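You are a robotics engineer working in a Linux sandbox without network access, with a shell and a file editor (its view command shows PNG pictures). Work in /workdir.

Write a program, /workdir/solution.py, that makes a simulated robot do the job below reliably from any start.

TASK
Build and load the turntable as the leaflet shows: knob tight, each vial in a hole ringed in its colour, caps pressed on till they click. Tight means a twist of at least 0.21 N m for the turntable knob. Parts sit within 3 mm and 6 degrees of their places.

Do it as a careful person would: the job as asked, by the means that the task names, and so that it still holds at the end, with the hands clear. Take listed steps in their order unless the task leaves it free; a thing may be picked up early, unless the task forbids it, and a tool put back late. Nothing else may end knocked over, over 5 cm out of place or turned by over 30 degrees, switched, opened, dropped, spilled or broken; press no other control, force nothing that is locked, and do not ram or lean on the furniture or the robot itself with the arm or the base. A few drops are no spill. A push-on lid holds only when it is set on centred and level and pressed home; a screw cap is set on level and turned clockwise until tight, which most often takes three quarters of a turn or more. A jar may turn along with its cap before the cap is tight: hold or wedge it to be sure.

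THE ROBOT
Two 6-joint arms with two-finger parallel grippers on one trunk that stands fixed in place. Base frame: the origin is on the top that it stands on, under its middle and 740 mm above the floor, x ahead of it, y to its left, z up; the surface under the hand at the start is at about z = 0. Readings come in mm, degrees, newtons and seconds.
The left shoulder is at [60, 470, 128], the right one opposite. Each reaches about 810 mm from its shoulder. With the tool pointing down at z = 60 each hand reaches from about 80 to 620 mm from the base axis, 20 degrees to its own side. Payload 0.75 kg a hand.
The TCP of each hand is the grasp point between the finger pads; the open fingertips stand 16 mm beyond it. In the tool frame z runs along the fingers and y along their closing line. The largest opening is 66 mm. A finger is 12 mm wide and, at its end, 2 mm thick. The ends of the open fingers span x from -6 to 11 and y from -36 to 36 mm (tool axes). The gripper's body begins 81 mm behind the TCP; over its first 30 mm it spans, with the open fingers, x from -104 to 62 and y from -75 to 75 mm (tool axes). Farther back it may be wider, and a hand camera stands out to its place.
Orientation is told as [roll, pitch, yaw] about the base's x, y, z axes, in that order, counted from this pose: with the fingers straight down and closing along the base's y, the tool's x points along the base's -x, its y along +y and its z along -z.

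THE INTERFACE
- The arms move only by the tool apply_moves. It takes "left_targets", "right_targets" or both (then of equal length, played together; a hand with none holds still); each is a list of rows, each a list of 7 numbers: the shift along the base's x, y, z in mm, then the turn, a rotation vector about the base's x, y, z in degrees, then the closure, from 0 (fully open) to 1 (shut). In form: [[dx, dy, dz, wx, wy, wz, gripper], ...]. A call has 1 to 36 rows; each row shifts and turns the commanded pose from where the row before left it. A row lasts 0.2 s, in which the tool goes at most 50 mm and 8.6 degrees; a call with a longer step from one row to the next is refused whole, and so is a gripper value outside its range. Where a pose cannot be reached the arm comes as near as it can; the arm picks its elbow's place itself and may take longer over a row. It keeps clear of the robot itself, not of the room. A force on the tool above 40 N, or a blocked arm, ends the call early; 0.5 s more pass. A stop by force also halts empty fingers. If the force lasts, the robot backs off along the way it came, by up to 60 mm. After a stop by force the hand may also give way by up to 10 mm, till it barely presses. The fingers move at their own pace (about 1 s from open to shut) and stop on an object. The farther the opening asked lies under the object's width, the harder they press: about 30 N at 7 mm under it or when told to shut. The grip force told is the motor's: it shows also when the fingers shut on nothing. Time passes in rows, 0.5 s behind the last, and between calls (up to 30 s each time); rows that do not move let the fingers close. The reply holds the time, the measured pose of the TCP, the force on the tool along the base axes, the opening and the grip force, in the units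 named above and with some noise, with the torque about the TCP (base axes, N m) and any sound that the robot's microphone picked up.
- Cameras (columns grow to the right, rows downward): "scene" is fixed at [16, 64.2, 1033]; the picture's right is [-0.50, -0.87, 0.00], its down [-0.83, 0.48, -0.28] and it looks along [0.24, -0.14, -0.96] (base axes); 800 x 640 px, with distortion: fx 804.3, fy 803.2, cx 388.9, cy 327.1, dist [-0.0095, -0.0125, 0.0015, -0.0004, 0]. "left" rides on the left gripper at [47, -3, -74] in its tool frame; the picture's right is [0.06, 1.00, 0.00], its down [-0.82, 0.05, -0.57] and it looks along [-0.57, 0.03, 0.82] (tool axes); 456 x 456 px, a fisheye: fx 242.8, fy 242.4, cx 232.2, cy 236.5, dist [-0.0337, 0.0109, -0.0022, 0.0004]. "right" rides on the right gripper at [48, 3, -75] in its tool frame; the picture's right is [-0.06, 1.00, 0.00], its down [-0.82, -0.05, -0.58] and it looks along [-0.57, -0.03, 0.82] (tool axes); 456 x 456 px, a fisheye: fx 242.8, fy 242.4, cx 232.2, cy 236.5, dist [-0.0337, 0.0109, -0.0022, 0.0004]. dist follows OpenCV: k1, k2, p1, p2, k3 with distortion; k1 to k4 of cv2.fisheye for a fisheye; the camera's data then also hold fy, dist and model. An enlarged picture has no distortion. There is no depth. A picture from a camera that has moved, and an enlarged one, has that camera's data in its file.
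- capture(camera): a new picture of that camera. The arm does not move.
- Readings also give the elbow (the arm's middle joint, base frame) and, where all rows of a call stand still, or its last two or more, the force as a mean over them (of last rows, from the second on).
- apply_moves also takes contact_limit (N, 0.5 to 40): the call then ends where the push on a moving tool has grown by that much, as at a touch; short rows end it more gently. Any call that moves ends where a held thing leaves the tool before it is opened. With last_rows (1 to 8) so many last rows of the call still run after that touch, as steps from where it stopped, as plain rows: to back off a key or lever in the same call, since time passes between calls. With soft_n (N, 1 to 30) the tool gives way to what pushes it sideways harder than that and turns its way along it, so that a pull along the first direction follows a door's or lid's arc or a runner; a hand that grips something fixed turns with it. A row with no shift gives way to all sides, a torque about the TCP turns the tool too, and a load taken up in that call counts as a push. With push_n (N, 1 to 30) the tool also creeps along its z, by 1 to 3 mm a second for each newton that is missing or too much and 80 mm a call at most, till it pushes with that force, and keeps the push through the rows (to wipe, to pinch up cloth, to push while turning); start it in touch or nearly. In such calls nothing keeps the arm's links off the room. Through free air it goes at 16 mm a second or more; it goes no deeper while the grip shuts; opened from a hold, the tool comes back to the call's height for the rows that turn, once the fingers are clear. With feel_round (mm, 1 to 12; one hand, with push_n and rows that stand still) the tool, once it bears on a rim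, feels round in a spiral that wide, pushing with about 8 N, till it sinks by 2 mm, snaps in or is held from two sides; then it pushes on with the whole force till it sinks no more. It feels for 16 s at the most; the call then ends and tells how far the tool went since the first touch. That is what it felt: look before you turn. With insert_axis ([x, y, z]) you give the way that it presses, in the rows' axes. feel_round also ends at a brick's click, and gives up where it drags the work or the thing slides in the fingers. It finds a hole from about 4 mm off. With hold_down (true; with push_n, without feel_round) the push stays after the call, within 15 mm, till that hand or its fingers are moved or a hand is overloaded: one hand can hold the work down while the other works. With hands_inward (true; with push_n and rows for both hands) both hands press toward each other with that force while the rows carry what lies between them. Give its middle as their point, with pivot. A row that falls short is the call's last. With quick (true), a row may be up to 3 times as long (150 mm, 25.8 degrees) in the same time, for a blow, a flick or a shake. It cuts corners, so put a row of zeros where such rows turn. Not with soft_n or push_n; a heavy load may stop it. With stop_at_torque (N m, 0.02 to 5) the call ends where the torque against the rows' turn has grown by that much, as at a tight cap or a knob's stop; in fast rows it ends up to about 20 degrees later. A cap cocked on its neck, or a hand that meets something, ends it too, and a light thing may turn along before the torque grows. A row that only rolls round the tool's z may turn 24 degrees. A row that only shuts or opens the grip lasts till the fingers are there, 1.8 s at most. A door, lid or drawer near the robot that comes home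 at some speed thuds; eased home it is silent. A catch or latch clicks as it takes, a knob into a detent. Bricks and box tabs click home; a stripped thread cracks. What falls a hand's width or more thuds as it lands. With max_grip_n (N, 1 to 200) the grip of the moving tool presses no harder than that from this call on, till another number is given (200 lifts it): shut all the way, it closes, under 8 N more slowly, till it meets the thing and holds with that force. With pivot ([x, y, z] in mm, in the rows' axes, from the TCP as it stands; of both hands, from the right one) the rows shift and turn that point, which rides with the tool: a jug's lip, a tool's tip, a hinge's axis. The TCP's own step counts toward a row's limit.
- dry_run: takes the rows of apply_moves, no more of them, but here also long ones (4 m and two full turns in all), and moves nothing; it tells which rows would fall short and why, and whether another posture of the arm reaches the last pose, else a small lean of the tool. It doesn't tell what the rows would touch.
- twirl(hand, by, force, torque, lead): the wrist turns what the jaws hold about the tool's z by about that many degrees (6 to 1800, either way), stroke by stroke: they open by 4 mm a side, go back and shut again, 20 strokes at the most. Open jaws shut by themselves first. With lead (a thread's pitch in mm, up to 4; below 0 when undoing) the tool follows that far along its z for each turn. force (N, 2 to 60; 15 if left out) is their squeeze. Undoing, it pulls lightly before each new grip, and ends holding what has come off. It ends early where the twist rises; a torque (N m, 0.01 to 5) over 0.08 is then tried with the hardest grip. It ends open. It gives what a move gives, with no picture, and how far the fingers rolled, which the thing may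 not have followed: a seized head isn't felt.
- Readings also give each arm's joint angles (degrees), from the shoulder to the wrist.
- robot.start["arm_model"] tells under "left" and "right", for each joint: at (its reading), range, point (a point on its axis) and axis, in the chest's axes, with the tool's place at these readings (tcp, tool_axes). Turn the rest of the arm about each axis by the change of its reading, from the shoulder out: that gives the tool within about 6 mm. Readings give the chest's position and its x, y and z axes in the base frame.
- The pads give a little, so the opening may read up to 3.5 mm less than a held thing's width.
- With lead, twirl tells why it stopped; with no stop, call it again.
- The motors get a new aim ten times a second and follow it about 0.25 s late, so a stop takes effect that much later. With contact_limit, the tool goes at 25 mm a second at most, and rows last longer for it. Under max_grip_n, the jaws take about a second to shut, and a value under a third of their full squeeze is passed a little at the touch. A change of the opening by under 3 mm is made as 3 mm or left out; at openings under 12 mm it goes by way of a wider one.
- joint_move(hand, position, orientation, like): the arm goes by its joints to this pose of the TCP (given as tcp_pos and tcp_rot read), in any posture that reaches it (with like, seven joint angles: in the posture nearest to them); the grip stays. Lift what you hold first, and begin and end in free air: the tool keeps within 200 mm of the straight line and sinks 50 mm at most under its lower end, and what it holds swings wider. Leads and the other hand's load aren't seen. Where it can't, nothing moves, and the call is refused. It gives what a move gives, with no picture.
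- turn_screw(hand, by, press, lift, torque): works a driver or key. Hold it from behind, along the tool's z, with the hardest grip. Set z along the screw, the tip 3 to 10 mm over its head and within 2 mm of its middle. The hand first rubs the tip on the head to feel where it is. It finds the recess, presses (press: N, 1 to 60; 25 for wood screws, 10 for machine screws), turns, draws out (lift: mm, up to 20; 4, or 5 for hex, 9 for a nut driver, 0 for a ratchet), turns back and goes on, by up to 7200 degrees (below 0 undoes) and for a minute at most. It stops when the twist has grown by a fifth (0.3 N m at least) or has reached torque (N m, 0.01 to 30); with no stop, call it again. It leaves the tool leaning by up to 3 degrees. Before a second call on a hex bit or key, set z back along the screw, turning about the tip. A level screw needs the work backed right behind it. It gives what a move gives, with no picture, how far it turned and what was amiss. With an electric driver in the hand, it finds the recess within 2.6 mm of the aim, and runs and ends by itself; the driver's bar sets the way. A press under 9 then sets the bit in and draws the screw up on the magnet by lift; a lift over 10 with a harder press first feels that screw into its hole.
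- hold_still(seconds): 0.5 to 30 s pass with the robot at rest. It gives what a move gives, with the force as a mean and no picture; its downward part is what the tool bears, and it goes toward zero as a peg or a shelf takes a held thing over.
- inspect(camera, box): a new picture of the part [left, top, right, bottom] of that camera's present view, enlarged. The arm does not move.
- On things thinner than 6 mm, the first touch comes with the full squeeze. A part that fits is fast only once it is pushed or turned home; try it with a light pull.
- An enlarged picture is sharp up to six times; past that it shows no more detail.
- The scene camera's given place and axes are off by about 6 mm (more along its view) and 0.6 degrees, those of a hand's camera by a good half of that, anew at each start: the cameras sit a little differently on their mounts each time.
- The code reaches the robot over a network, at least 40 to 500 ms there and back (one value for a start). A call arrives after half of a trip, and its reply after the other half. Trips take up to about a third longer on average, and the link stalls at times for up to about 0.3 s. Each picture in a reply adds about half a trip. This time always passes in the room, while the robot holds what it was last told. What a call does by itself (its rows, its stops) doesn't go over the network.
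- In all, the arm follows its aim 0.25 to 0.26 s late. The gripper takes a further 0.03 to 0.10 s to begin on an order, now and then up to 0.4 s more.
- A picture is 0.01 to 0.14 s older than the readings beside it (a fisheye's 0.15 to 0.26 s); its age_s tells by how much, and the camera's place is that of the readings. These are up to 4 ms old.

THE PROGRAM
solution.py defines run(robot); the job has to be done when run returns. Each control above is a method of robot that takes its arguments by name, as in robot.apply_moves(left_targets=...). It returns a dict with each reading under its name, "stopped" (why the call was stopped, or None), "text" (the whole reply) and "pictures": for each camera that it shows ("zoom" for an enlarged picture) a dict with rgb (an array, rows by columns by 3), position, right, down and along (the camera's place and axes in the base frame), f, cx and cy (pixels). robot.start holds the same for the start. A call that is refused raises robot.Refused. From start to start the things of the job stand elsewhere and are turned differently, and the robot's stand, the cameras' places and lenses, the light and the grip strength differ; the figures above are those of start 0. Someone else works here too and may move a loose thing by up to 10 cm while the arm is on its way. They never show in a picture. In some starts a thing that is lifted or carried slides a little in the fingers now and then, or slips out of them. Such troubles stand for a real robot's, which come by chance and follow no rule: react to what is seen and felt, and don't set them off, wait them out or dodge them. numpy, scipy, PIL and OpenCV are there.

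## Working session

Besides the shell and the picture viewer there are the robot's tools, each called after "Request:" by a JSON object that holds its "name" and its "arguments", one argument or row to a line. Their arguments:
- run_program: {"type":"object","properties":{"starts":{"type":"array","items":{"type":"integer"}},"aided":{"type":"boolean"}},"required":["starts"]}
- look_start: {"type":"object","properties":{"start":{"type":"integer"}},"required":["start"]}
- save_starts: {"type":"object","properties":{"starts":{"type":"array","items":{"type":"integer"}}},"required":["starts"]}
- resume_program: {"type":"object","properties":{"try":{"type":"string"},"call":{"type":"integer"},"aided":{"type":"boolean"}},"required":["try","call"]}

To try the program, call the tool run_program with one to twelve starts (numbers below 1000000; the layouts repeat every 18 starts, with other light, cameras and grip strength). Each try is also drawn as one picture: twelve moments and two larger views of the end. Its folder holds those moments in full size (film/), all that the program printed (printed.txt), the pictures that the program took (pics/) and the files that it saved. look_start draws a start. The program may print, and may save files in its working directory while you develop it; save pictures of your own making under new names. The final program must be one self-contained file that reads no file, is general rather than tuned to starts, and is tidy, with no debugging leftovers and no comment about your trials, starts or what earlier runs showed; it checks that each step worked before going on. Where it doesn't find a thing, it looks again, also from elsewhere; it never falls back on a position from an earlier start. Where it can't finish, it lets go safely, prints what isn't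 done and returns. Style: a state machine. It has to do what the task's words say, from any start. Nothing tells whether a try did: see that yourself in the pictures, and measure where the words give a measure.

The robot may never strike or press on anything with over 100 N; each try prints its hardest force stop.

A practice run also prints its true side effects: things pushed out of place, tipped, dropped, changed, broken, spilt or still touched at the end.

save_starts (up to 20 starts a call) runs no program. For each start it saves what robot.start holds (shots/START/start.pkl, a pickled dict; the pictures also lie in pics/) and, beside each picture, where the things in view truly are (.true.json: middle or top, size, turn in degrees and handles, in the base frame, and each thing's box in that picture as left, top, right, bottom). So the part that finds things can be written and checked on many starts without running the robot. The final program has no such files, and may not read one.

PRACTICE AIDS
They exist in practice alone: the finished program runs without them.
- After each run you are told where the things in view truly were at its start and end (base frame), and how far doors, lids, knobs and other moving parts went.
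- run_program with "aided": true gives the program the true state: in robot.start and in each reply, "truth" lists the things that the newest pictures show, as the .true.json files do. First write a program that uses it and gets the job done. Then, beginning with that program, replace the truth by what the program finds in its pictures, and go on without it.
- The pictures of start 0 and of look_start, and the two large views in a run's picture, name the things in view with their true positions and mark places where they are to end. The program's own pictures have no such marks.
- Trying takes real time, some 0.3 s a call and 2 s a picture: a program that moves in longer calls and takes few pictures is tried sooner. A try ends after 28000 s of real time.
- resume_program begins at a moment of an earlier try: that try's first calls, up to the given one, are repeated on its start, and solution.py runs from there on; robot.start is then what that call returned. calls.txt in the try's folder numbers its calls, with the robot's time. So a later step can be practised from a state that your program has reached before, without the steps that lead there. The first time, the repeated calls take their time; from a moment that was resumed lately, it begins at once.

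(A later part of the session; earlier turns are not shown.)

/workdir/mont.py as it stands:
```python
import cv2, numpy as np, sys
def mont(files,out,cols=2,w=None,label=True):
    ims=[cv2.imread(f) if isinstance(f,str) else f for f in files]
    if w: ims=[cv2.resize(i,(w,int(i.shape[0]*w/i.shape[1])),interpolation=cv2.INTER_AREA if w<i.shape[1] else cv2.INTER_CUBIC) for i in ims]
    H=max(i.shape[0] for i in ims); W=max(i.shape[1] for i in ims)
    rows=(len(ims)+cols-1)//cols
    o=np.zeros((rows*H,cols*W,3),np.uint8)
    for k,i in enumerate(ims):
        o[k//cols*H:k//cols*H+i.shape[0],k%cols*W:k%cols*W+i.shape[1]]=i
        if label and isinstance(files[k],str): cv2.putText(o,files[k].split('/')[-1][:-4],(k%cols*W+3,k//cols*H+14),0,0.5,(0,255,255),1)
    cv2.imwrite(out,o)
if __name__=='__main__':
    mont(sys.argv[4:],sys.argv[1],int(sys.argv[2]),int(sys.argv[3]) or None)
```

View /workdir/v/a.png

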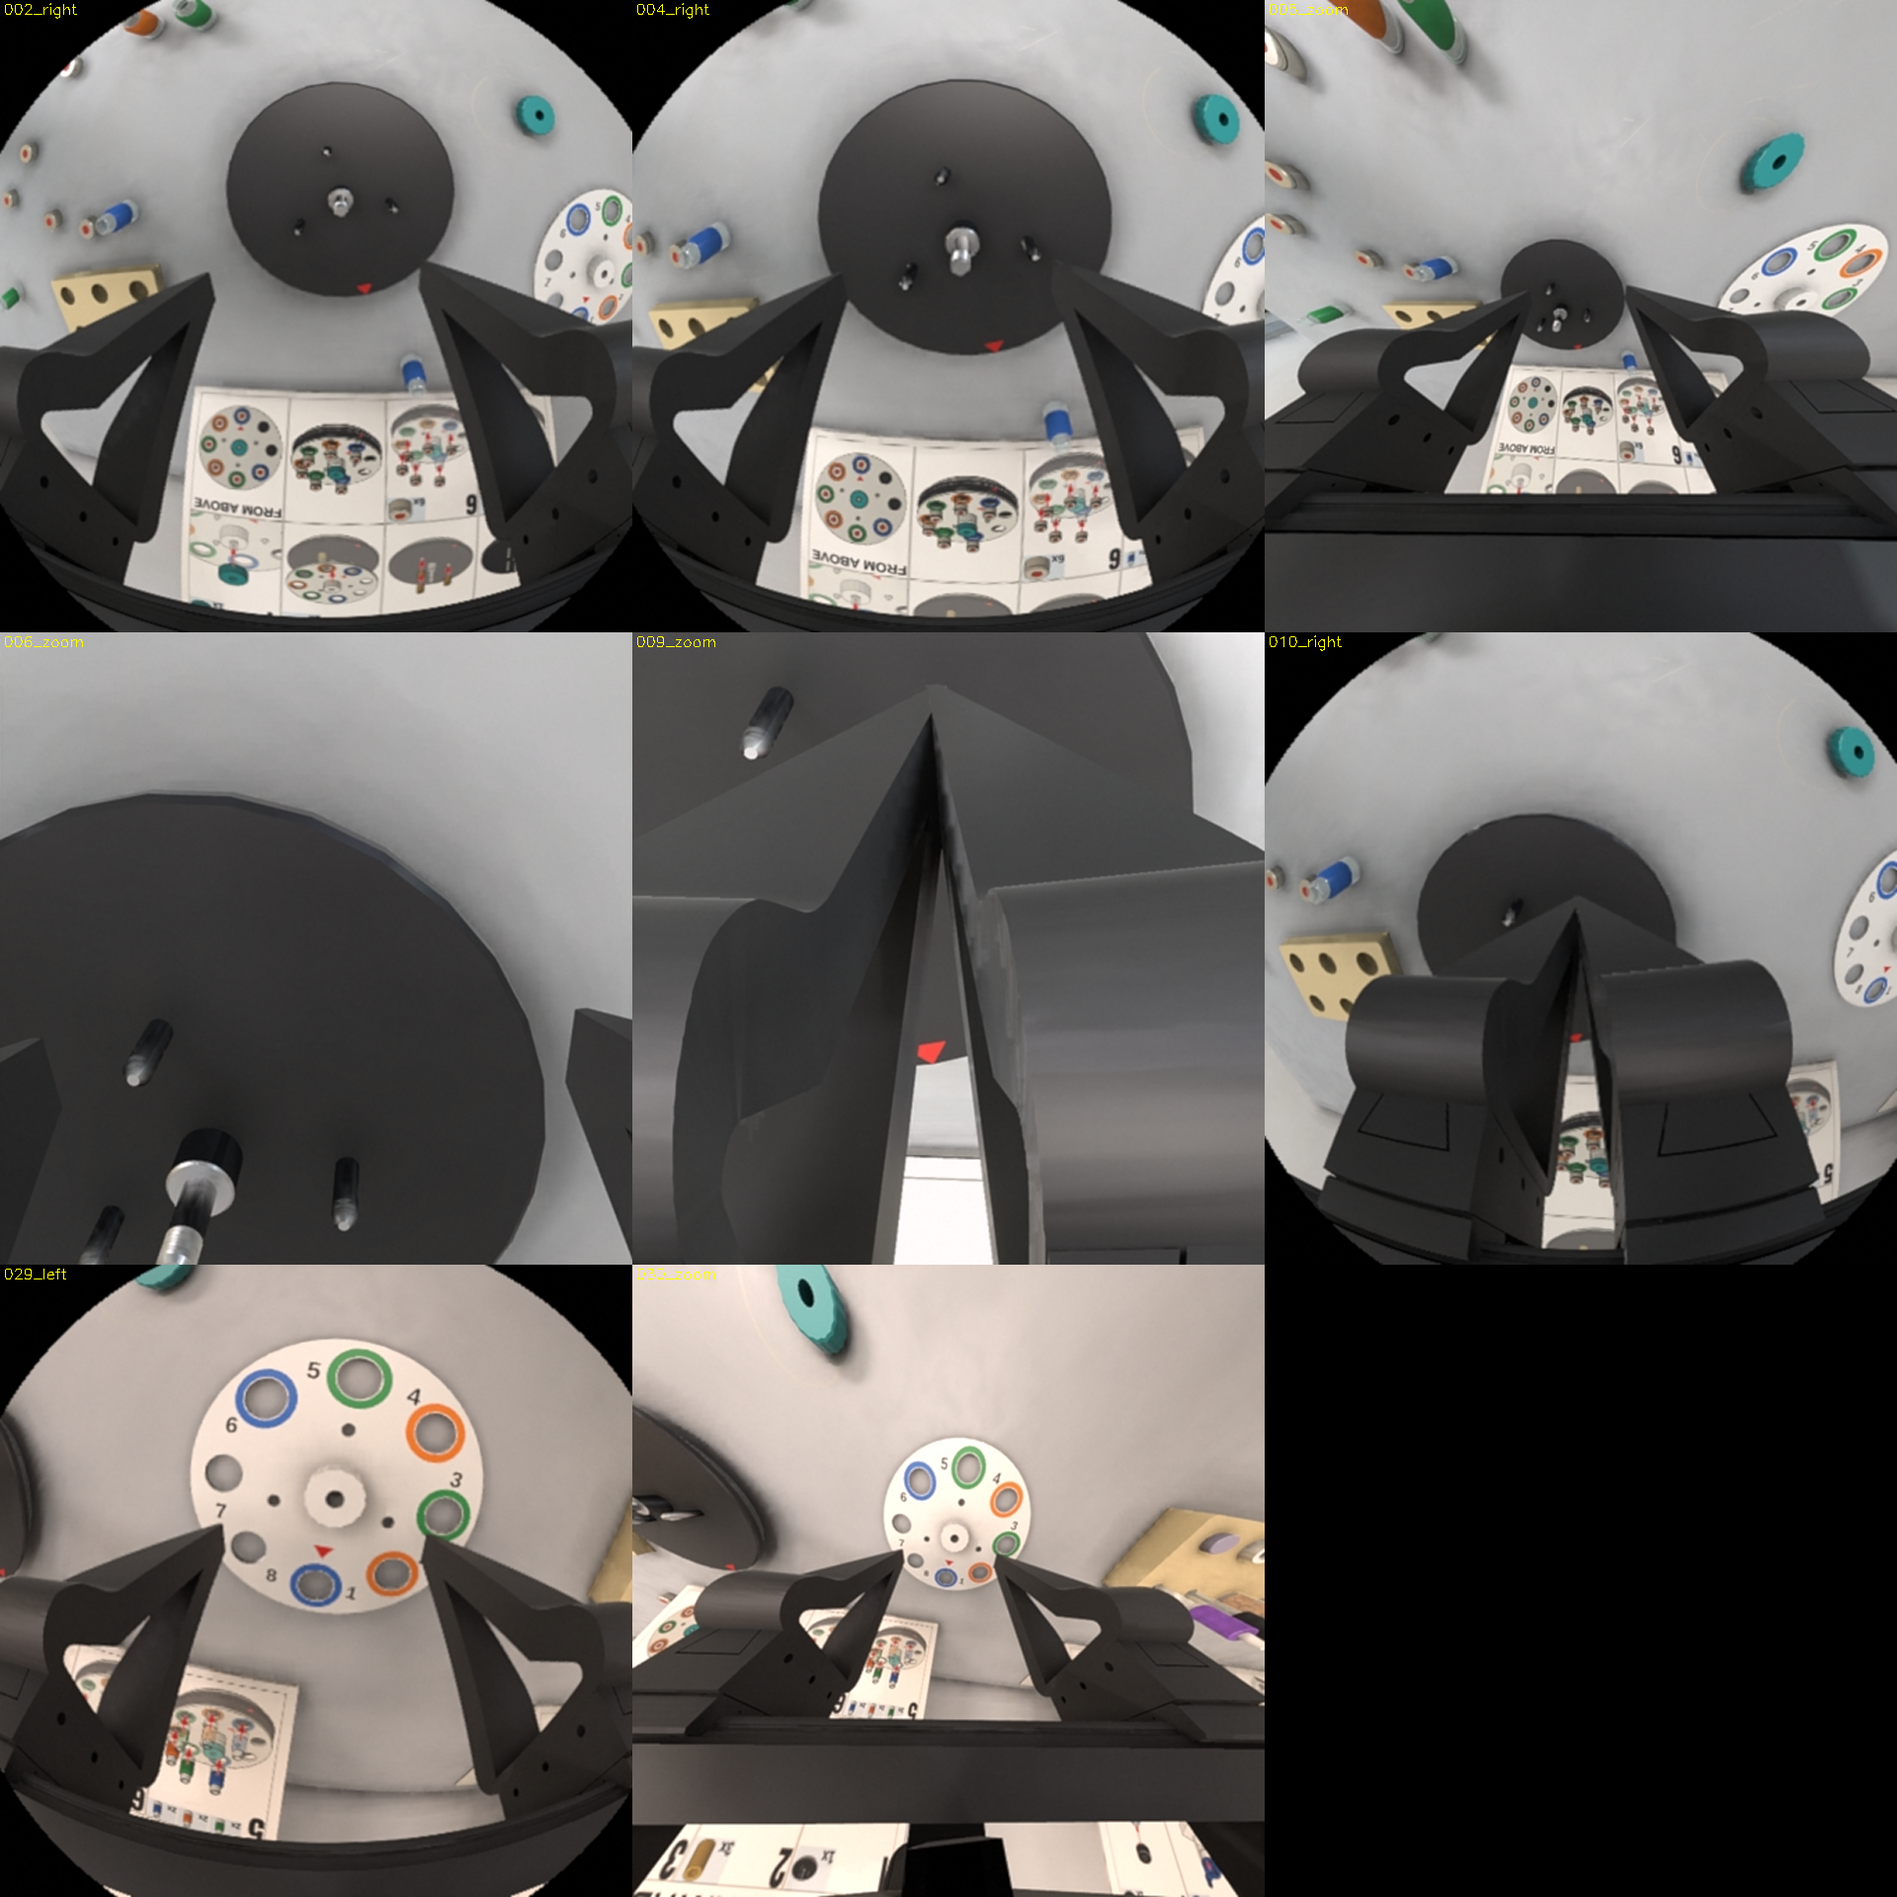

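```bash
cd /workdir; mkdir -p dev; cat > dev/core0.py <<'EOF'
import numpy as np, cv2, pickle, time, os
from scipy.spatial.transform import Rotation as Rot
DOWN = np.diag([-1.0, 1.0, -1.0])
JOINTS = [0, 1, 3, 4, 5, 6]
def rotv(w):
    return cv2.Rodrigues(np.asarray(w, float))[0]
def logv(R):
    return Rot.from_matrix(R).as_rotvec()
def tool_rot(rpy):
    return Rot.from_euler('xyz', rpy, degrees=True).as_matrix() @ DOWN
class Chain:
    def __init__(self, start, hand):
        m = start['arm_model'][hand]
        o = np.array(start['chest position'], float)
        self.q0 = np.radians(np.array(m['at'])[JOINTS])
        self.lim = np.radians(np.array(m['range'])[JOINTS])
        self.pt = np.array(m['point'])[JOINTS] + o
        ax = np.array(m['axis'])[JOINTS]
        self.ax = ax / np.linalg.norm(ax, axis=1)[:, None]
        self.p0 = np.array(m['tcp']) + o
        u, _, vt = np.linalg.svd(np.array(m['tool_axes']).T)
        self.R0 = u @ vt
    def fk(self, q, jac=False):
        R, t = np.eye(3), np.zeros(3)
        ax, pt = [], []
        for a, p, d in zip(self.ax, self.pt, q - self.q0):
            ax.append(R @ a); pt.append(R @ p + t)
            r = rotv(a * d)
            t = t + R @ (p - r @ p)
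            R = R @ r
        p = R @ self.p0 + t
        if not jac:
            return p, R @ self.R0
        ax, pt = np.array(ax), np.array(pt)
        return p, R @ self.R0, np.vstack([np.cross(ax, p - pt).T, ax.T])
    def ik(self, p, R, q):
        q = np.array(q, float)
        W = np.array([1, 1, 1, 200, 200, 200.])
        for _ in range(60):
            pp, RR, J = self.fk(q, True)
            e = np.r_[p - pp, logv(R @ RR.T)] * W
            if np.abs(e).max() < 1e-3: break
            J = J * W[:, None]
            d = np.linalg.solve(J.T @ J + np.eye(6) * 4, J.T @ e)
            q = np.clip(q + d / max(1, np.abs(d).max() / 0.3), self.lim[:, 0], self.lim[:, 1])
        return q, np.abs(e).max()
LOG = []
class Arm:
    def __init__(self, robot, hand):
        self.robot, self.h = robot, hand
        self.k = Chain(robot.start, hand)
        self.take(robot.start)
        self.cp, self.cR = self.p.copy(), self.R.copy()
        self.g = 0.0
    def take(self, r):
        h = self.h
        self.r = r
        self.p = np.array(r[h + '_tcp_pos'], float); self.R = tool_rot(r[h + '_tcp_rot'])
        self.qr = np.radians(np.array(r[h + '_joint angles'])[JOINTS])
        self.q = self.k.ik(self.p, self.R, self.qr)[0]
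        self.F = np.array(r[h + '_contact_force']); self.T = np.array(r[h + '_wrist_torque']); self.gap = r[h + '_finger_gap']
    def rows(self, p, R, g=None, step=40, turn=8, n=None):
        if g is not None: self.g = g
        d = np.array(p, float) - self.cp; w = np.degrees(logv(R @ self.cR.T))
        n = n or int(max(1, np.ceil(np.linalg.norm(d) / step), np.ceil(np.linalg.norm(w) / turn)))
        self.cp, self.cR = np.array(p, float), R
        return [[*map(float, d / n), *map(float, w / n), float(self.g)]] * n
    def send(self, rows, tag='', **kw):
        r = self.robot.apply_moves(**{self.h + '_targets': rows}, **kw)
        self.take(r); self.log(tag, kw=kw, rows=rows)
        return r
    def log(self, tag, **kw):
        LOG.append(dict(tag=tag, h=self.h, cp=self.cp, cR=self.cR, p=self.p, R=self.R, q=self.q, qr=self.qr, qc=self.k.ik(self.cp, self.cR, self.q)[0], F=self.F, T=self.T, t=self.r['t'], gap=self.gap, text=self.r['text'], stopped=self.r['stopped'], **kw))
    def go(self, p, R=DOWN, g=None, hold=0, step=40, n=None, tag='', **kw):
        rows = self.rows(p, R, g, step, n=n)
        return self.send(rows + [[0, 0, 0, 0, 0, 0, float(self.g)]] * hold, tag, **kw)
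    def still(self, s, tag='still'):
        self.take(self.robot.hold_still(seconds=s)); self.log(tag)
    def shot(self, box=None, tag='', cam=None):
        cam = cam or self.h
        r = self.robot.inspect(camera=cam, box=[int(b) for b in box]) if box is not None else self.robot.capture(camera=cam)
        p = r['pictures']['zoom' if box is not None else cam]
        LOG.append(dict(tag='pic', name=tag, h=self.h, cam=cam, pic=p, truth=r.get('truth'), p=self.p, R=self.R, q=self.q))
        return p
def dump(robot):
    pickle.dump((robot.start, LOG), open('log.pkl', 'wb'))
def truth(r, name):
    return [np.array(t['centre']) for t in r['truth'] if name in t['name']]
def yawR(deg):
    return rotv([0, 0, np.radians(deg)]) @ DOWN
EOF
cat > dev/e1.py <<'EOF'
def run(robot):
    a = Arm(robot, 'right')
    rng = np.random.default_rng(0)
    for P in ([300, -80, 130], [250, -300, 130]):
        a.go(P, tag='big'); a.still(1); a.still(2); a.send([[0]*7]*3, 'zero'); a.send([[0]*7]*3, 'zero')
        q0 = a.k.ik(a.cp, a.cR, a.q)[0]
        s = np.ones(6)
        for seq in ([0.2*k for k in list(range(1,9))+list(range(7,-9,-1))+list(range(-7,1))], [2,0,-2,0,3,0,1,0,-1,0]):
            for v in seq:
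                p, R = a.k.fk(q0 + np.radians(v) * np.array([1, 1, -1, 1, 1, 1]))
                a.go(p, R, tag='step')
            a.still(2)
    dump(robot)
EOF
cat dev/core0.py dev/e1.py > solution.py
```

```text
(no output)
```

Request:
{"name": "run_program", "arguments": {
  "starts": [10]
}}

```text
start 10: the program ran to its end; ended at 107 s after 98 calls; force stops 0; side effects: none; picture: runs/004_start10/film.png
truly, at the start (base frame, mm): turntable base middle [350.0, -136.0, 35.0], turned -98.0 degrees; brass spacer middle [217.0, 118.0, 8.0], turned 108.0 degrees; brass spacer middle [83.0, 27.0, 8.0], turned 3.0 degrees; brass spacer middle [271.0, 87.0, 8.0], turned -177.0 degrees; hole plate middle [405.0, 126.0, 9.0], turned -98.0 degrees; blue banded vial middle [579.0, -331.0, 23.0], turned 143.0 degrees; orange banded vial middle [156.0, -157.0, 23.0], turned 78.0 degrees; green banded vial middle [307.0, -400.0, 23.0], turned 154.0 degrees; orange banded vial middle [301.0, -476.0, 23.0], turned -63.0 degrees; green banded vial middle [322.0, -295.0, 23.0], turned -120.0 degrees; blue banded vial middle [491.0, -38.0, 23.0], turned -51.0 degrees; turntable knob middle [246.0, 33.0, 8.0], turned -140.0 degrees; snap cap middle [255.0, -318.0, 6.0], turned -80.0 degrees; snap cap middle [516.0, -403.0, 6.0], turned 93.0 degrees; snap cap middle [207.0, -269.0, 6.0], turned -141.0 degrees; snap cap middle [252.0, -432.0, 6.0], turned -144.0 degrees
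truly, at the end (base frame, mm): turntable base middle [350.0, -136.0, 35.0], turned -98.0 degrees; brass spacer middle [217.0, 118.0, 8.0], turned 108.0 degrees; brass spacer middle [83.0, 27.0, 8.0], turned 3.0 degrees; brass spacer middle [271.0, 87.0, 8.0], turned -177.0 degrees; hole plate middle [405.0, 126.0, 9.0], turned -98.0 degrees; blue banded vial middle [579.0, -331.0, 23.0], turned 143.0 degrees; orange banded vial middle [156.0, -157.0, 23.0], turned 78.0 degrees; green banded vial middle [307.0, -400.0, 23.0], turned 154.0 degrees; orange banded vial middle [301.0, -476.0, 23.0], turned -63.0 degrees; green banded vial middle [322.0, -295.0, 23.0], turned -120.0 degrees; blue banded vial middle [491.0, -38.0, 23.0], turned -51.0 degrees; turntable knob middle [246.0, 33.0, 8.0], turned -140.0 degrees; snap cap middle [255.0, -318.0, 6.0], turned -80.0 degrees; snap cap middle [516.0, -403.0, 6.0], turned 93.0 degrees; snap cap middle [207.0, -269.0, 6.0], turned -141.0 degrees; snap cap middle [252.0, -432.0, 6.0], turned -144.0 degrees
```

```bash
cd /workdir; cat > dev/sh.py <<'EOF'
import pickle,sys,glob,numpy as np
np.set_printoptions(precision=2,suppress=True,linewidth=200,sign=' ',floatmode='fixed')
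def load(n=None):
    d=sorted(glob.glob('/workdir/runs/%s*'%(n or '')))[-1]
    return pickle.load(open(d+'/log.pkl','rb'))
EOF
cd dev; python3 -c "
from sh import *
st,L=load()
q0=L[0]['qc']
for l in L[:50]: print(l['tag'][:4],np.degrees(l['qc']-q0)[0].round(1),np.degrees(l['q']-l['qc']),l['p']-l['cp'],l['F'])
print(np.array([np.degrees(l['q']-l['qr']) for l in L]).std(0),np.array([np.degrees(l['q']-l['qr']) for l in L]).mean(0))
"
```

```text
big 0.0 [ 0.21 -0.19  1.27 -0.45 -0.18  0.20] [-2.80 -4.30 -5.00] [-2.20 -3.60 -1.30]
stil -0.0 [ 0.19 -0.02  0.99 -0.39 -0.15  0.16] [-2.20 -3.30 -4.90] [-2.10 -3.20 -1.10]
stil -0.0 [ 0.18  0.05  0.84 -0.39 -0.07  0.15] [-1.90 -3.00 -4.70] [-1.80 -0.80 -1.40]
zero -0.0 [ 0.22  0.03  0.87 -0.48 -0.14  0.21] [-1.90 -2.90 -4.70] [-0.80 -2.50 -0.10]
zero -0.0 [ 0.21  0.05  0.82 -0.48 -0.10  0.21] [-1.80 -2.80 -4.60] [-0.60 -1.30  0.70]
step 0.2 [ 0.19 -0.17  1.09 -0.68 -0.35  0.29] [-1.26 -3.57 -4.23] [-1.70 -2.50 -1.10]
step 0.4 [ 0.13 -0.13  0.90 -0.85 -0.04  0.32] [-0.41 -4.33 -3.56] [-1.70 -3.90 -0.40]
step 0.6 [ 0.16 -0.30  1.06 -0.82 -0.21  0.20] [-0.75 -4.28 -3.00] [-1.80 -2.50 -1.00]
step 0.8 [ 0.30 -0.49  1.28 -1.02 -0.44  0.33] [-1.19 -4.22 -2.63] [-1.20 -2.90 -0.80]
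step 1.0 [ 0.11 -0.25  1.01 -0.69 -0.31  0.15] [-0.52 -3.75 -3.17] [-1.60 -3.70 -0.70]
step 1.2 [ 0.27 -0.17  0.92 -0.95 -0.18  0.31] [-0.84 -3.57 -3.31] [-2.10 -4.10 -1.20]
step 1.4 [ 0.23 -0.17  0.96 -0.65 -0.27  0.17] [-1.35 -3.18 -3.55] [-1.70 -3.10 -0.80]
step 1.6 [ 0.03 -0.26  1.01 -0.76 -0.37 -0.04] [ 0.45 -3.99 -3.09] [-1.10 -2.40 -0.40]
step 1.4 [ 0.22 -0.02  0.73 -0.56 -0.14  0.14] [-1.25 -2.58 -3.55] [-0.60 -2.50 -0.90]
step 1.2 [ 0.43  0.20  0.45 -0.64  0.19  0.41] [-2.44 -1.77 -3.91] [-2.70 -2.50 -1.00]
step 1.0 [ 0.42  0.40  0.27 -0.48  0.24  0.41] [-2.52 -0.95 -4.57] [ 0.50  0.40  0.30]
step 0.8 [ 0.48  0.62  0.21 -0.59 -0.00  0.43] [-2.09  0.08 -6.03] [ 1.10  2.80  1.20]
step 0.6 [ 0.30  0.84  0.01 -0.40  0.17  0.35] [-1.25 -0.08 -6.80] [ 1.50  1.80 -0.10]
step 0.4 [ 0.40  1.01  0.10 -0.48  0.19  0.50] [-1.91 -0.23 -8.56] [ 1.70  3.50  1.50]
step 0.2 [ 0.39  1.15 -0.07 -0.51  0.40  0.54] [-1.76 -0.27 -8.83] [ 0.50  2.90 -0.20]
step -0.0 [ 0.21  1.34 -0.21 -0.32  0.55  0.36] [-1.00 -0.60 -9.60] [ 1.90  1.70 -0.20]
step -0.2 [ 0.24  1.10  0.35 -0.32 -0.04  0.55] [ -1.53  -0.82 -10.57] [ 2.90  5.00 -0.20]
step -0.4 [ 0.33  1.12  0.26 -0.67  0.14  0.45] [ -1.16  -1.24 -10.24] [ 2.40  4.10  0.60]
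step -0.6 [ 0.46  1.23  0.09 -0.64  0.29  0.61] [ -1.97  -0.44 -10.22] [ 2.40  3.10 -0.40]
step -0.8 [ 0.42  1.11  0.25 -0.63 -0.02  0.53] [ -1.58  -0.24 -10.09] [ 2.40  5.00  0.00]
step -1.0 [ 0.42  1.34 -0.04 -0.43  0.23  0.62] [ -1.88   0.47 -10.47] [ 2.60  3.90 -0.50]
step -1.2 [ 0.31  1.29 -0.09 -0.35  0.33  0.54] [-1.47  0.09 -9.85] [ 3.60  4.30  0.10]
step -1.4 [ 0.51  1.38 -0.22 -0.61  0.53  0.74] [-2.05  0.42 -9.83] [ 3.20  5.10  0.80]
step -1.6 [ 0.33  1.41 -0.18 -0.50  0.24  0.59] [ -0.72   0.56 -10.21] [ 3.00  4.10  0.70]
step -1.4 [ 0.15  1.07  0.17 -0.78  0.32  0.32] [ 0.25 -2.38 -9.33] [-1.10  0.50 -1.10]
step -1.2 [ 0.15  0.88  0.30 -0.75  0.23  0.37] [ 0.03 -2.51 -8.45] [-0.40 -1.00 -1.20]
step -1.0 [ 0.10  0.67  0.47 -0.90 -0.02  0.21] [ 0.82 -2.93 -7.67] [ 0.30  1.60 -0.70]
step -0.8 [ 0.11  0.42  0.64 -0.61  0.05  0.20] [-0.58 -3.24 -6.59] [-0.80 -2.40 -1.60]
step -0.6 [ 0.15  0.20  0.71 -0.81  0.00  0.24] [-0.37 -3.54 -5.22] [-1.10 -1.50 -0.90]
step -0.4 [ 0.10  0.04  0.71 -0.83  0.07  0.15] [-0.06 -4.04 -3.94] [-2.00 -2.60 -1.00]
step -0.2 [ 0.25 -0.12  0.81 -1.03 -0.06  0.40] [-0.53 -3.72 -3.17] [-0.60 -2.00 -1.30]
step -0.0 [ 0.21 -0.34  1.04 -1.00 -0.25  0.31] [-0.50 -4.20 -2.60] [-0.90 -2.00  0.00]
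stil -0.0 [ 0.22 -0.34  1.05 -0.95 -0.33  0.31] [-0.60 -3.80 -2.60] [-1.90 -2.50  0.50]
step 2.0 [ 0.22 -0.15  0.83 -0.80 -0.07  0.27] [-0.84 -3.56 -2.99] [-2.20 -3.70 -0.40]
step -0.0 [ 0.09  1.32 -0.03 -0.41  0.33  0.37] [  0.00  -1.30 -10.40] [ 2.60  4.20 -0.10]
step -2.0 [ 0.28  1.33 -0.08 -0.76  0.30  0.70] [ -0.04  -0.65 -10.08] [ 3.00  4.60  0.10]
step -0.0 [ 0.23 -0.45  1.11 -0.95 -0.29  0.13] [-0.90 -4.10 -2.10] [-2.00 -3.90 -1.00]
step 3.0 [ 0.27 -0.14  0.73 -0.98 -0.12 -0.04] [-0.27 -3.14 -2.64] [-1.80 -3.60  0.00]
step -0.0 [ 0.06  1.74 -0.49 -0.51  0.55  0.65] [  1.20  -0.50 -11.40] [ 3.20  3.40  0.90]
step 1.0 [ 0.19  0.66  0.61 -0.94 -0.38  0.37] [ 0.68 -2.15 -8.37] [-1.00 -1.20 -1.00]
step -0.0 [ 0.27  1.52 -0.26 -0.55  0.40  0.57] [ -0.40  -0.10 -10.80] [ 2.60  4.10  0.00]
step -1.0 [ 0.20  1.42 -0.12 -0.72  0.28  0.17] [  0.52  -0.83 -10.67] [ 2.80  4.30  0.60]
step -0.0 [ 0.27  0.39  0.90 -0.83 -0.15  0.44] [-1.30 -3.40 -7.70] [-0.50 -1.50 -1.30]
stil 0.0 [ 0.29  0.42  0.76 -0.83 -0.04  0.46] [-1.30 -3.10 -7.20] [-0.10 -0.20 -0.60]
big -16.6 [ 0.18  0.24 -0.40 -0.68  0.20  0.62] [ 2.00 -0.10  0.90] [ 1.60  1.30  0.20]
[ 0.03  0.04  0.04  0.04  0.04  0.05] [-0.03  0.01 -0.00  0.01 -0.00 -0.02]
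```

```bash
cd /workdir; cat > dev/e2.py <<'EOF'
def run(robot):
    a = Arm(robot, 'right'); b = Arm(robot, 'left')
    st = robot.start
    p = st['pictures']['scene']
    def box(P, r):
        d = np.array(P) - p['position']
        u, v = p['cx']+p['f']*d@p['right']/(d@p['along']), p['cy']+p['f']*d@p['down']/(d@p['along'])
        return [u-r*1.25, v-r, u+r*1.25, v+r]
    for nm, P in (('base',[281,36,35]),('vial',[107,-147,23]),('knob',[131,61,8]),('cap',[262,-189,8]),('plate',[249,293,8])):
        a.shot(box(P, 54), nm, 'scene')
    pl = truth(st, 'plate')[0]
    a.go([300,-400,250])
    b.go([pl[0],pl[1],220]); b.go([pl[0],pl[1],150])
    pl = truth(robot.capture(camera='left'), 'plate')[0]
    def look(off, rpy, tag):
        R = tool_rot(rpy)
        b.go(pl + off, R, hold=3); b.still(1.5)
        b.shot(None, tag)
        q = LOG[-1]['pic']
        d = pl - q['position']; x = np.array([d@q['right'], d@q['down'], d@q['along']])
        th = np.arctan2(np.hypot(x[0], x[1]), x[2]); uv = np.array([q['cx'], q['cy']]) + q['f']*th*x[:2]/np.hypot(x[0], x[1])
        r = q['f']*np.arctan(100/np.linalg.norm(d))*1.1
        b.shot(np.clip([uv[0]-r, uv[1]-r, uv[0]+r, uv[1]+r],0,456), tag)
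    for yaw in (0, -45, -90, -135, 45, 90):
        c, s = np.cos(np.radians(yaw)), np.sin(np.radians(yaw))
        look(np.array([30*c, 30*s, 100]), [0, 0, yaw], 'pl')
    for off in ([30,0,60],[30,0,200],[30,0,60],[100,0,120],[-40,0,120],[30,100,120],[30,-100,120]):
        look(np.array(off), [0,0,0], 'pl')
    for off, rpy in (([60,0,100],[0,25,0]),([-30,0,100],[0,-25,0]),([30,30,100],[20,0,0]),([30,-30,100],[-20,0,0])):
        look(np.array(off), rpy, 'pl')
    dump(robot)
EOF
cat dev/core0.py dev/e2.py > solution.py
```

```text
(no output)
```

Request:
{"name": "run_program", "arguments": {
  "starts": [14],
  "aided": true
}}

```text
start 14: the program ran to its end; ended at 105 s after 77 calls; force stops 0; side effects: none; picture: runs/005_start14/film.png
truly, at the start (base frame, mm): turntable base middle [281.0, 36.0, 35.0], turned -100.0 degrees; brass spacer middle [114.0, 142.0, 8.0], turned 61.0 degrees; brass spacer middle [218.0, 168.0, 8.0], turned -156.0 degrees; brass spacer middle [406.0, 108.0, 8.0], turned 89.0 degrees; hole plate middle [249.0, 293.0, 9.0], turned 98.0 degrees; blue banded vial middle [321.0, -85.0, 23.0], turned -1.0 degrees; orange banded vial middle [261.0, -232.0, 23.0], turned 169.0 degrees; green banded vial middle [209.0, -191.0, 23.0], turned -105.0 degrees; orange banded vial middle [464.0, -320.0, 23.0], turned -80.0 degrees; green banded vial middle [70.0, -211.0, 23.0], turned -169.0 degrees; blue banded vial middle [107.0, -147.0, 23.0], turned -140.0 degrees; turntable knob middle [131.0, 61.0, 8.0], turned 51.0 degrees; snap cap middle [422.0, 155.0, 6.0], turned -94.0 degrees; snap cap middle [262.0, -189.0, 6.0], turned -167.0 degrees; snap cap middle [284.0, -288.0, 6.0], turned 70.0 degrees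; snap cap middle [451.0, -265.0, 6.0], turned -20.0 degrees
truly, at the end (base frame, mm): turntable base middle [281.0, 36.0, 35.0], turned -100.0 degrees; brass spacer middle [114.0, 142.0, 8.0], turned 61.0 degrees; brass spacer middle [218.0, 168.0, 8.0], turned -156.0 degrees; brass spacer middle [406.0, 108.0, 8.0], turned 89.0 degrees; hole plate middle [249.0, 293.0, 9.0], turned 98.0 degrees; blue banded vial middle [321.0, -85.0, 23.0], turned -1.0 degrees; orange banded vial middle [261.0, -232.0, 23.0], turned 169.0 degrees; green banded vial middle [209.0, -191.0, 23.0], turned -105.0 degrees; orange banded vial middle [464.0, -320.0, 23.0], turned -80.0 degrees; green banded vial middle [70.0, -211.0, 23.0], turned -169.0 degrees; blue banded vial middle [107.0, -147.0, 23.0], turned -140.0 degrees; turntable knob middle [131.0, 61.0, 8.0], turned 51.0 degrees; snap cap middle [422.0, 155.0, 6.0], turned -94.0 degrees; snap cap middle [262.0, -189.0, 6.0], turned -167.0 degrees; snap cap middle [284.0, -288.0, 6.0], turned 70.0 degrees; snap cap middle [451.0, -265.0, 6.0], turned -20.0 degrees
```

```bash
cd /workdir; R=$(ls -d runs/* | tail -1); cd $R/pics; python3 - <<'EOF'
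import cv2,glob,numpy as np,sys
sys.path.insert(0,'/workdir')
from mont import mont
f=sorted(glob.glob('*zoom.png'))
g=lambda i: np.clip((i/255.)**0.8*330,0,255).astype(np.uint8)
ims=[g(cv2.imread(x)) for x in f[:5]]
c=lambda i: cv2.resize(i[160:480,200:600],None,fx=2,fy=2,interpolation=cv2.INTER_CUBIC)
mont([ims[0],c(ims[1]),c(ims[2]),c(ims[3]),ims[4],cv2.imread(f[5])],'/workdir/v/a.png',2)
EOF
```

```text
(no output)
```

View /workdir/v/a.png

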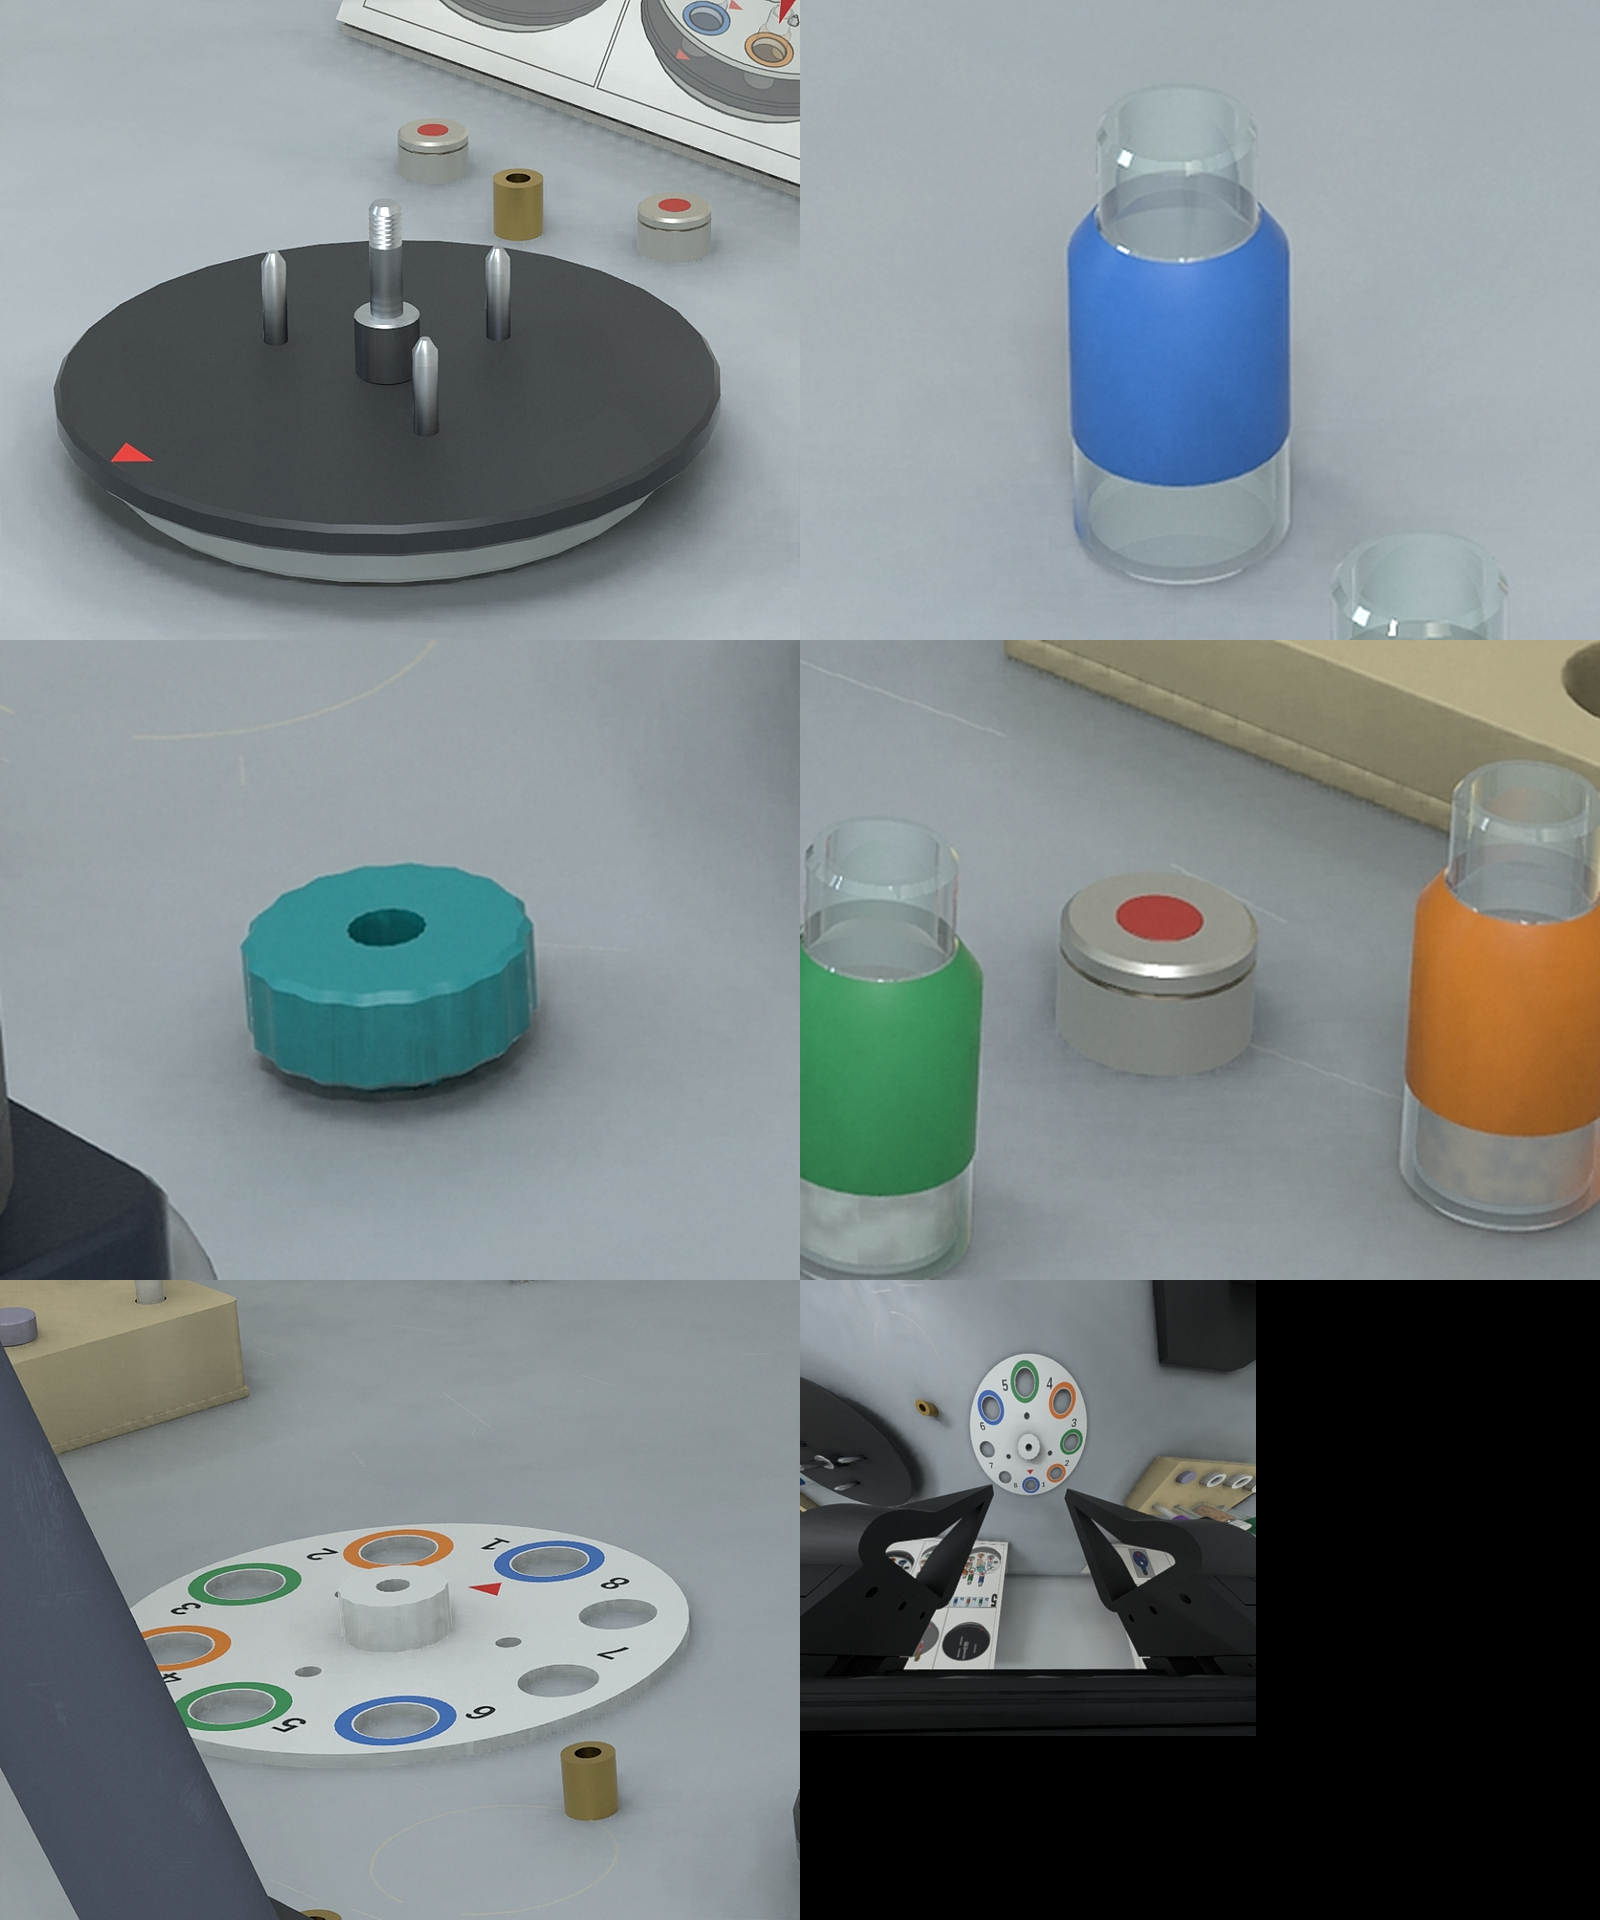

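```bash
cd /workdir; cat > dev/vis0.py <<'EOF'
import numpy as np, cv2, json
from scipy.spatial.transform import Rotation as Rot
from scipy.ndimage import map_coordinates
def rotv(w): return cv2.Rodrigues(np.asarray(w, float))[0]
def logv(R): return Rot.from_matrix(R).as_rotvec()
def ortho(M):
    u,_,vt=np.linalg.svd(M); return u@vt
class View:
    def __init__(s,p):
        s.rgb=p['rgb']; s.c=np.array(p['position'],float); s.R=ortho(np.array([p['right'],p['down'],p['along']],float).T)
        s.f=np.array([p['f'],p.get('fy',p['f'])]); s.pp=np.array([p['cx'],p['cy']]); s.model=p.get('model'); s.d=np.array(p.get('dist',[0]*5),float)
        s.img=s.rgb.astype(np.float32)
    def pxc(s,X):
        if s.model=='fisheye':
            r=np.hypot(X[...,0],X[...,1])+1e-9; t=np.arctan2(r,X[...,2]); t2=t*t; k=s.d
            return X[...,:2]*(t*(1+t2*(k[0]+t2*(k[1]+t2*(k[2]+t2*k[3]))))/r)[...,None]*s.f+s.pp
        x=X[...,:2]/X[...,2:]
        if s.model=='radial':
            k=s.d; r2=(x*x).sum(-1); a,b=x[...,0],x[...,1]; g=1+r2*(k[0]+r2*(k[1]+r2*k[4]))
            x=np.stack([a*g+2*k[2]*a*b+k[3]*(r2+2*a*a),b*g+k[2]*(r2+2*b*b)+2*k[3]*a*b],-1)
        return x*s.f+s.pp
    def px(s,P): return s.pxc((np.asarray(P,float)-s.c)@s.R)
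def loadpic(f):
    p=json.load(open(f+'.json')); p['rgb']=cv2.imread(f+'.png')[...,::-1].copy(); return p
def circ(c,r,n=40,a0=0,a1=360):
    a=np.radians(np.linspace(a0,a1,n,endpoint=False))
    e=np.stack([np.cos(a),np.sin(a),0*a],1)
    return np.array(c)+r*e, np.stack([-e[:,1],e[:,0],0*a],1)
def search(v,uv,nrm,rng):
    t=np.arange(-rng,rng+.01,.5)
    g=uv[:,None]+t[None,:,None]*nrm[:,None]
    pr=cv2.remap(v.img,g[...,0].astype(np.float32),g[...,1].astype(np.float32),cv2.INTER_LINEAR,borderMode=cv2.BORDER_REPLICATE)
    d=np.linalg.norm(pr[:,4:]-pr[:,:-4],axis=2); tt=t[2:-2]
    k=np.clip(d.argmax(1),1,d.shape[1]-2); i=np.arange(len(k))
    a,b,c=d[i,k-1],d[i,k],d[i,k+1]
    off=tt[k]+.5*np.clip(.5*(a-c)/(a-2*b+c-1e-6),-1,1)
    H,W=v.img.shape[:2]
    ok=(b>10)&(uv[:,0]>2)&(uv[:,1]>2)&(uv[:,0]<W-3)&(uv[:,1]<H-3)
    return off,ok
def fit(views,model,x,ranges,prior=None):
    from scipy.optimize import least_squares
    x=np.array(x,float)
    for rng in ranges:
        obs=[]
        for i,v in enumerate(views):
            P,T=model(x,i); uv=v.px(P); d=v.px(P+.01*T)-uv; n=np.stack([d[:,1],-d[:,0]],1); n/=np.linalg.norm(n,axis=1)[:,None]
            off,ok=search(v,uv,n,rng); obs.append((uv+off[:,None]*n,n,ok))
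        def res(x):
            r=[((v.px(model(x,i)[0])-o[0])*o[1]).sum(1)[o[2]] for i,(v,o) in enumerate(zip(views,obs))]
            return np.concatenate(r+([prior(x)] if prior else []))
        s=least_squares(res,x,loss='cauchy',f_scale=max(.3,rng/8),x_scale='jac',max_nfev=12); x=s.x
    return x,np.median(np.abs(s.fun))
def draw(v,P,sc=2,im=None,col=(0,0,255)):
    if im is None: im=cv2.resize(v.rgb[...,::-1],None,fx=sc,fy=sc,interpolation=cv2.INTER_CUBIC)
    for u in (v.px(P)+.5)*sc-.5:
        if np.all(np.abs(u)<5000): cv2.circle(im,(int(u[0]*16),int(u[1]*16)),12,col,-1,cv2.LINE_AA,4)
    return im
def rect(v,c,R,half,res):
    g=np.arange(-half,half+1e-6,1/res); X,Y=np.meshgrid(g,-g)
    P=c+X[...,None]*R[:,0]+Y[...,None]*R[:,1]; uv=v.px(P).astype(np.float32)
    return cv2.remap(v.rgb[...,::-1].copy(),uv[...,0],uv[...,1],cv2.INTER_CUBIC)
EOF
cd dev; cat > m1.py <<'EOF'
from vis0 import *
np.set_printoptions(precision=2,suppress=True,linewidth=200)
v=View(loadpic('../runs/002_start9/pics/003_zoom'))
def pose(x): return x[:3],rotv(np.radians([x[3],x[4],0]))@rotv([0,0,np.radians(x[5])])
def m(x,i):
    c,R=pose(x)
    cs=[circ([0,0,0],82,60)]
    for k in range(6):
        a=np.radians(45*k); cs.append(circ([x[6]*np.cos(a),x[6]*np.sin(a),0],x[7],30))
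    return c+np.vstack([a for a,b in cs])@R.T,np.vstack([b for a,b in cs])@R.T
x0=np.array([359,244,4,0,0,-2,62,16])
best=None
for dx in (-8,0,8):
  for dy in (-8,0,8):
    x,e=fit([v],m,x0+[dx,dy,0,0,0,0,0,0],[25,12,6,3],prior=lambda x:np.array([x[3],x[4],(x[2]-4)/5,x[7]-16]))
    if best is None or e<best[1]: best=x,e
print(best); x=best[0]
cv2.imwrite('../v/a.png',np.hstack([rect(v,*pose(x),85,6)[:1020],draw(v,m(x,0)[0])[130:1150,300:1400]]))
def m2(x,i):
    c,R=pose(best[0])
    return (lambda a,b:(c+a@R.T,b@R.T))(*circ([x[0],x[1],Z],x[2],40))
for nm,Z,x0 in [('h7',0,[0,-62,11]),('h8',0,[44,-44,11]),('p1',0,[6,33,3.6]),('p2',0,[-34,0,3.6]),('p3',0,[8,-33,3.6]),('hub',14,[0,0,4.5]),('hubo',14,[0,0,16])]:
    x,e=fit([v],m2,x0,[10,6,3,2]); print(nm,x,round(np.hypot(x[0],x[1]),2),round(np.degrees(np.arctan2(x[1],x[0])),2),e)
EOF
python3 m1.py
```

```text
(array([357.68, 228.96, -12.14,  -0.66,   0.33,  -1.66,  64.65,  13.61]), np.float64(0.43494740747228045))
h7 [ -0.49 -62.03  11.08] 62.03 -90.45 0.06654039135763637
h8 [ 43.48 -44.19  11.07] 62.0 -45.46 0.05333691693777805
p1 [-12.93  39.49  22.35] 41.55 108.13 0.13088442544379444
p2 [-34.     0.27   3.59] 34.0 179.55 0.03677347114833717
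p3 [  8.02 -33.04   0.  ] 34.0 -76.36 0.08769242133867926
hub [0.02 0.01 4.68] 0.03 19.96 0.08153604661200256
hubo [-0.02  0.   15.14] 0.02 178.25 0.30942439229858587
```

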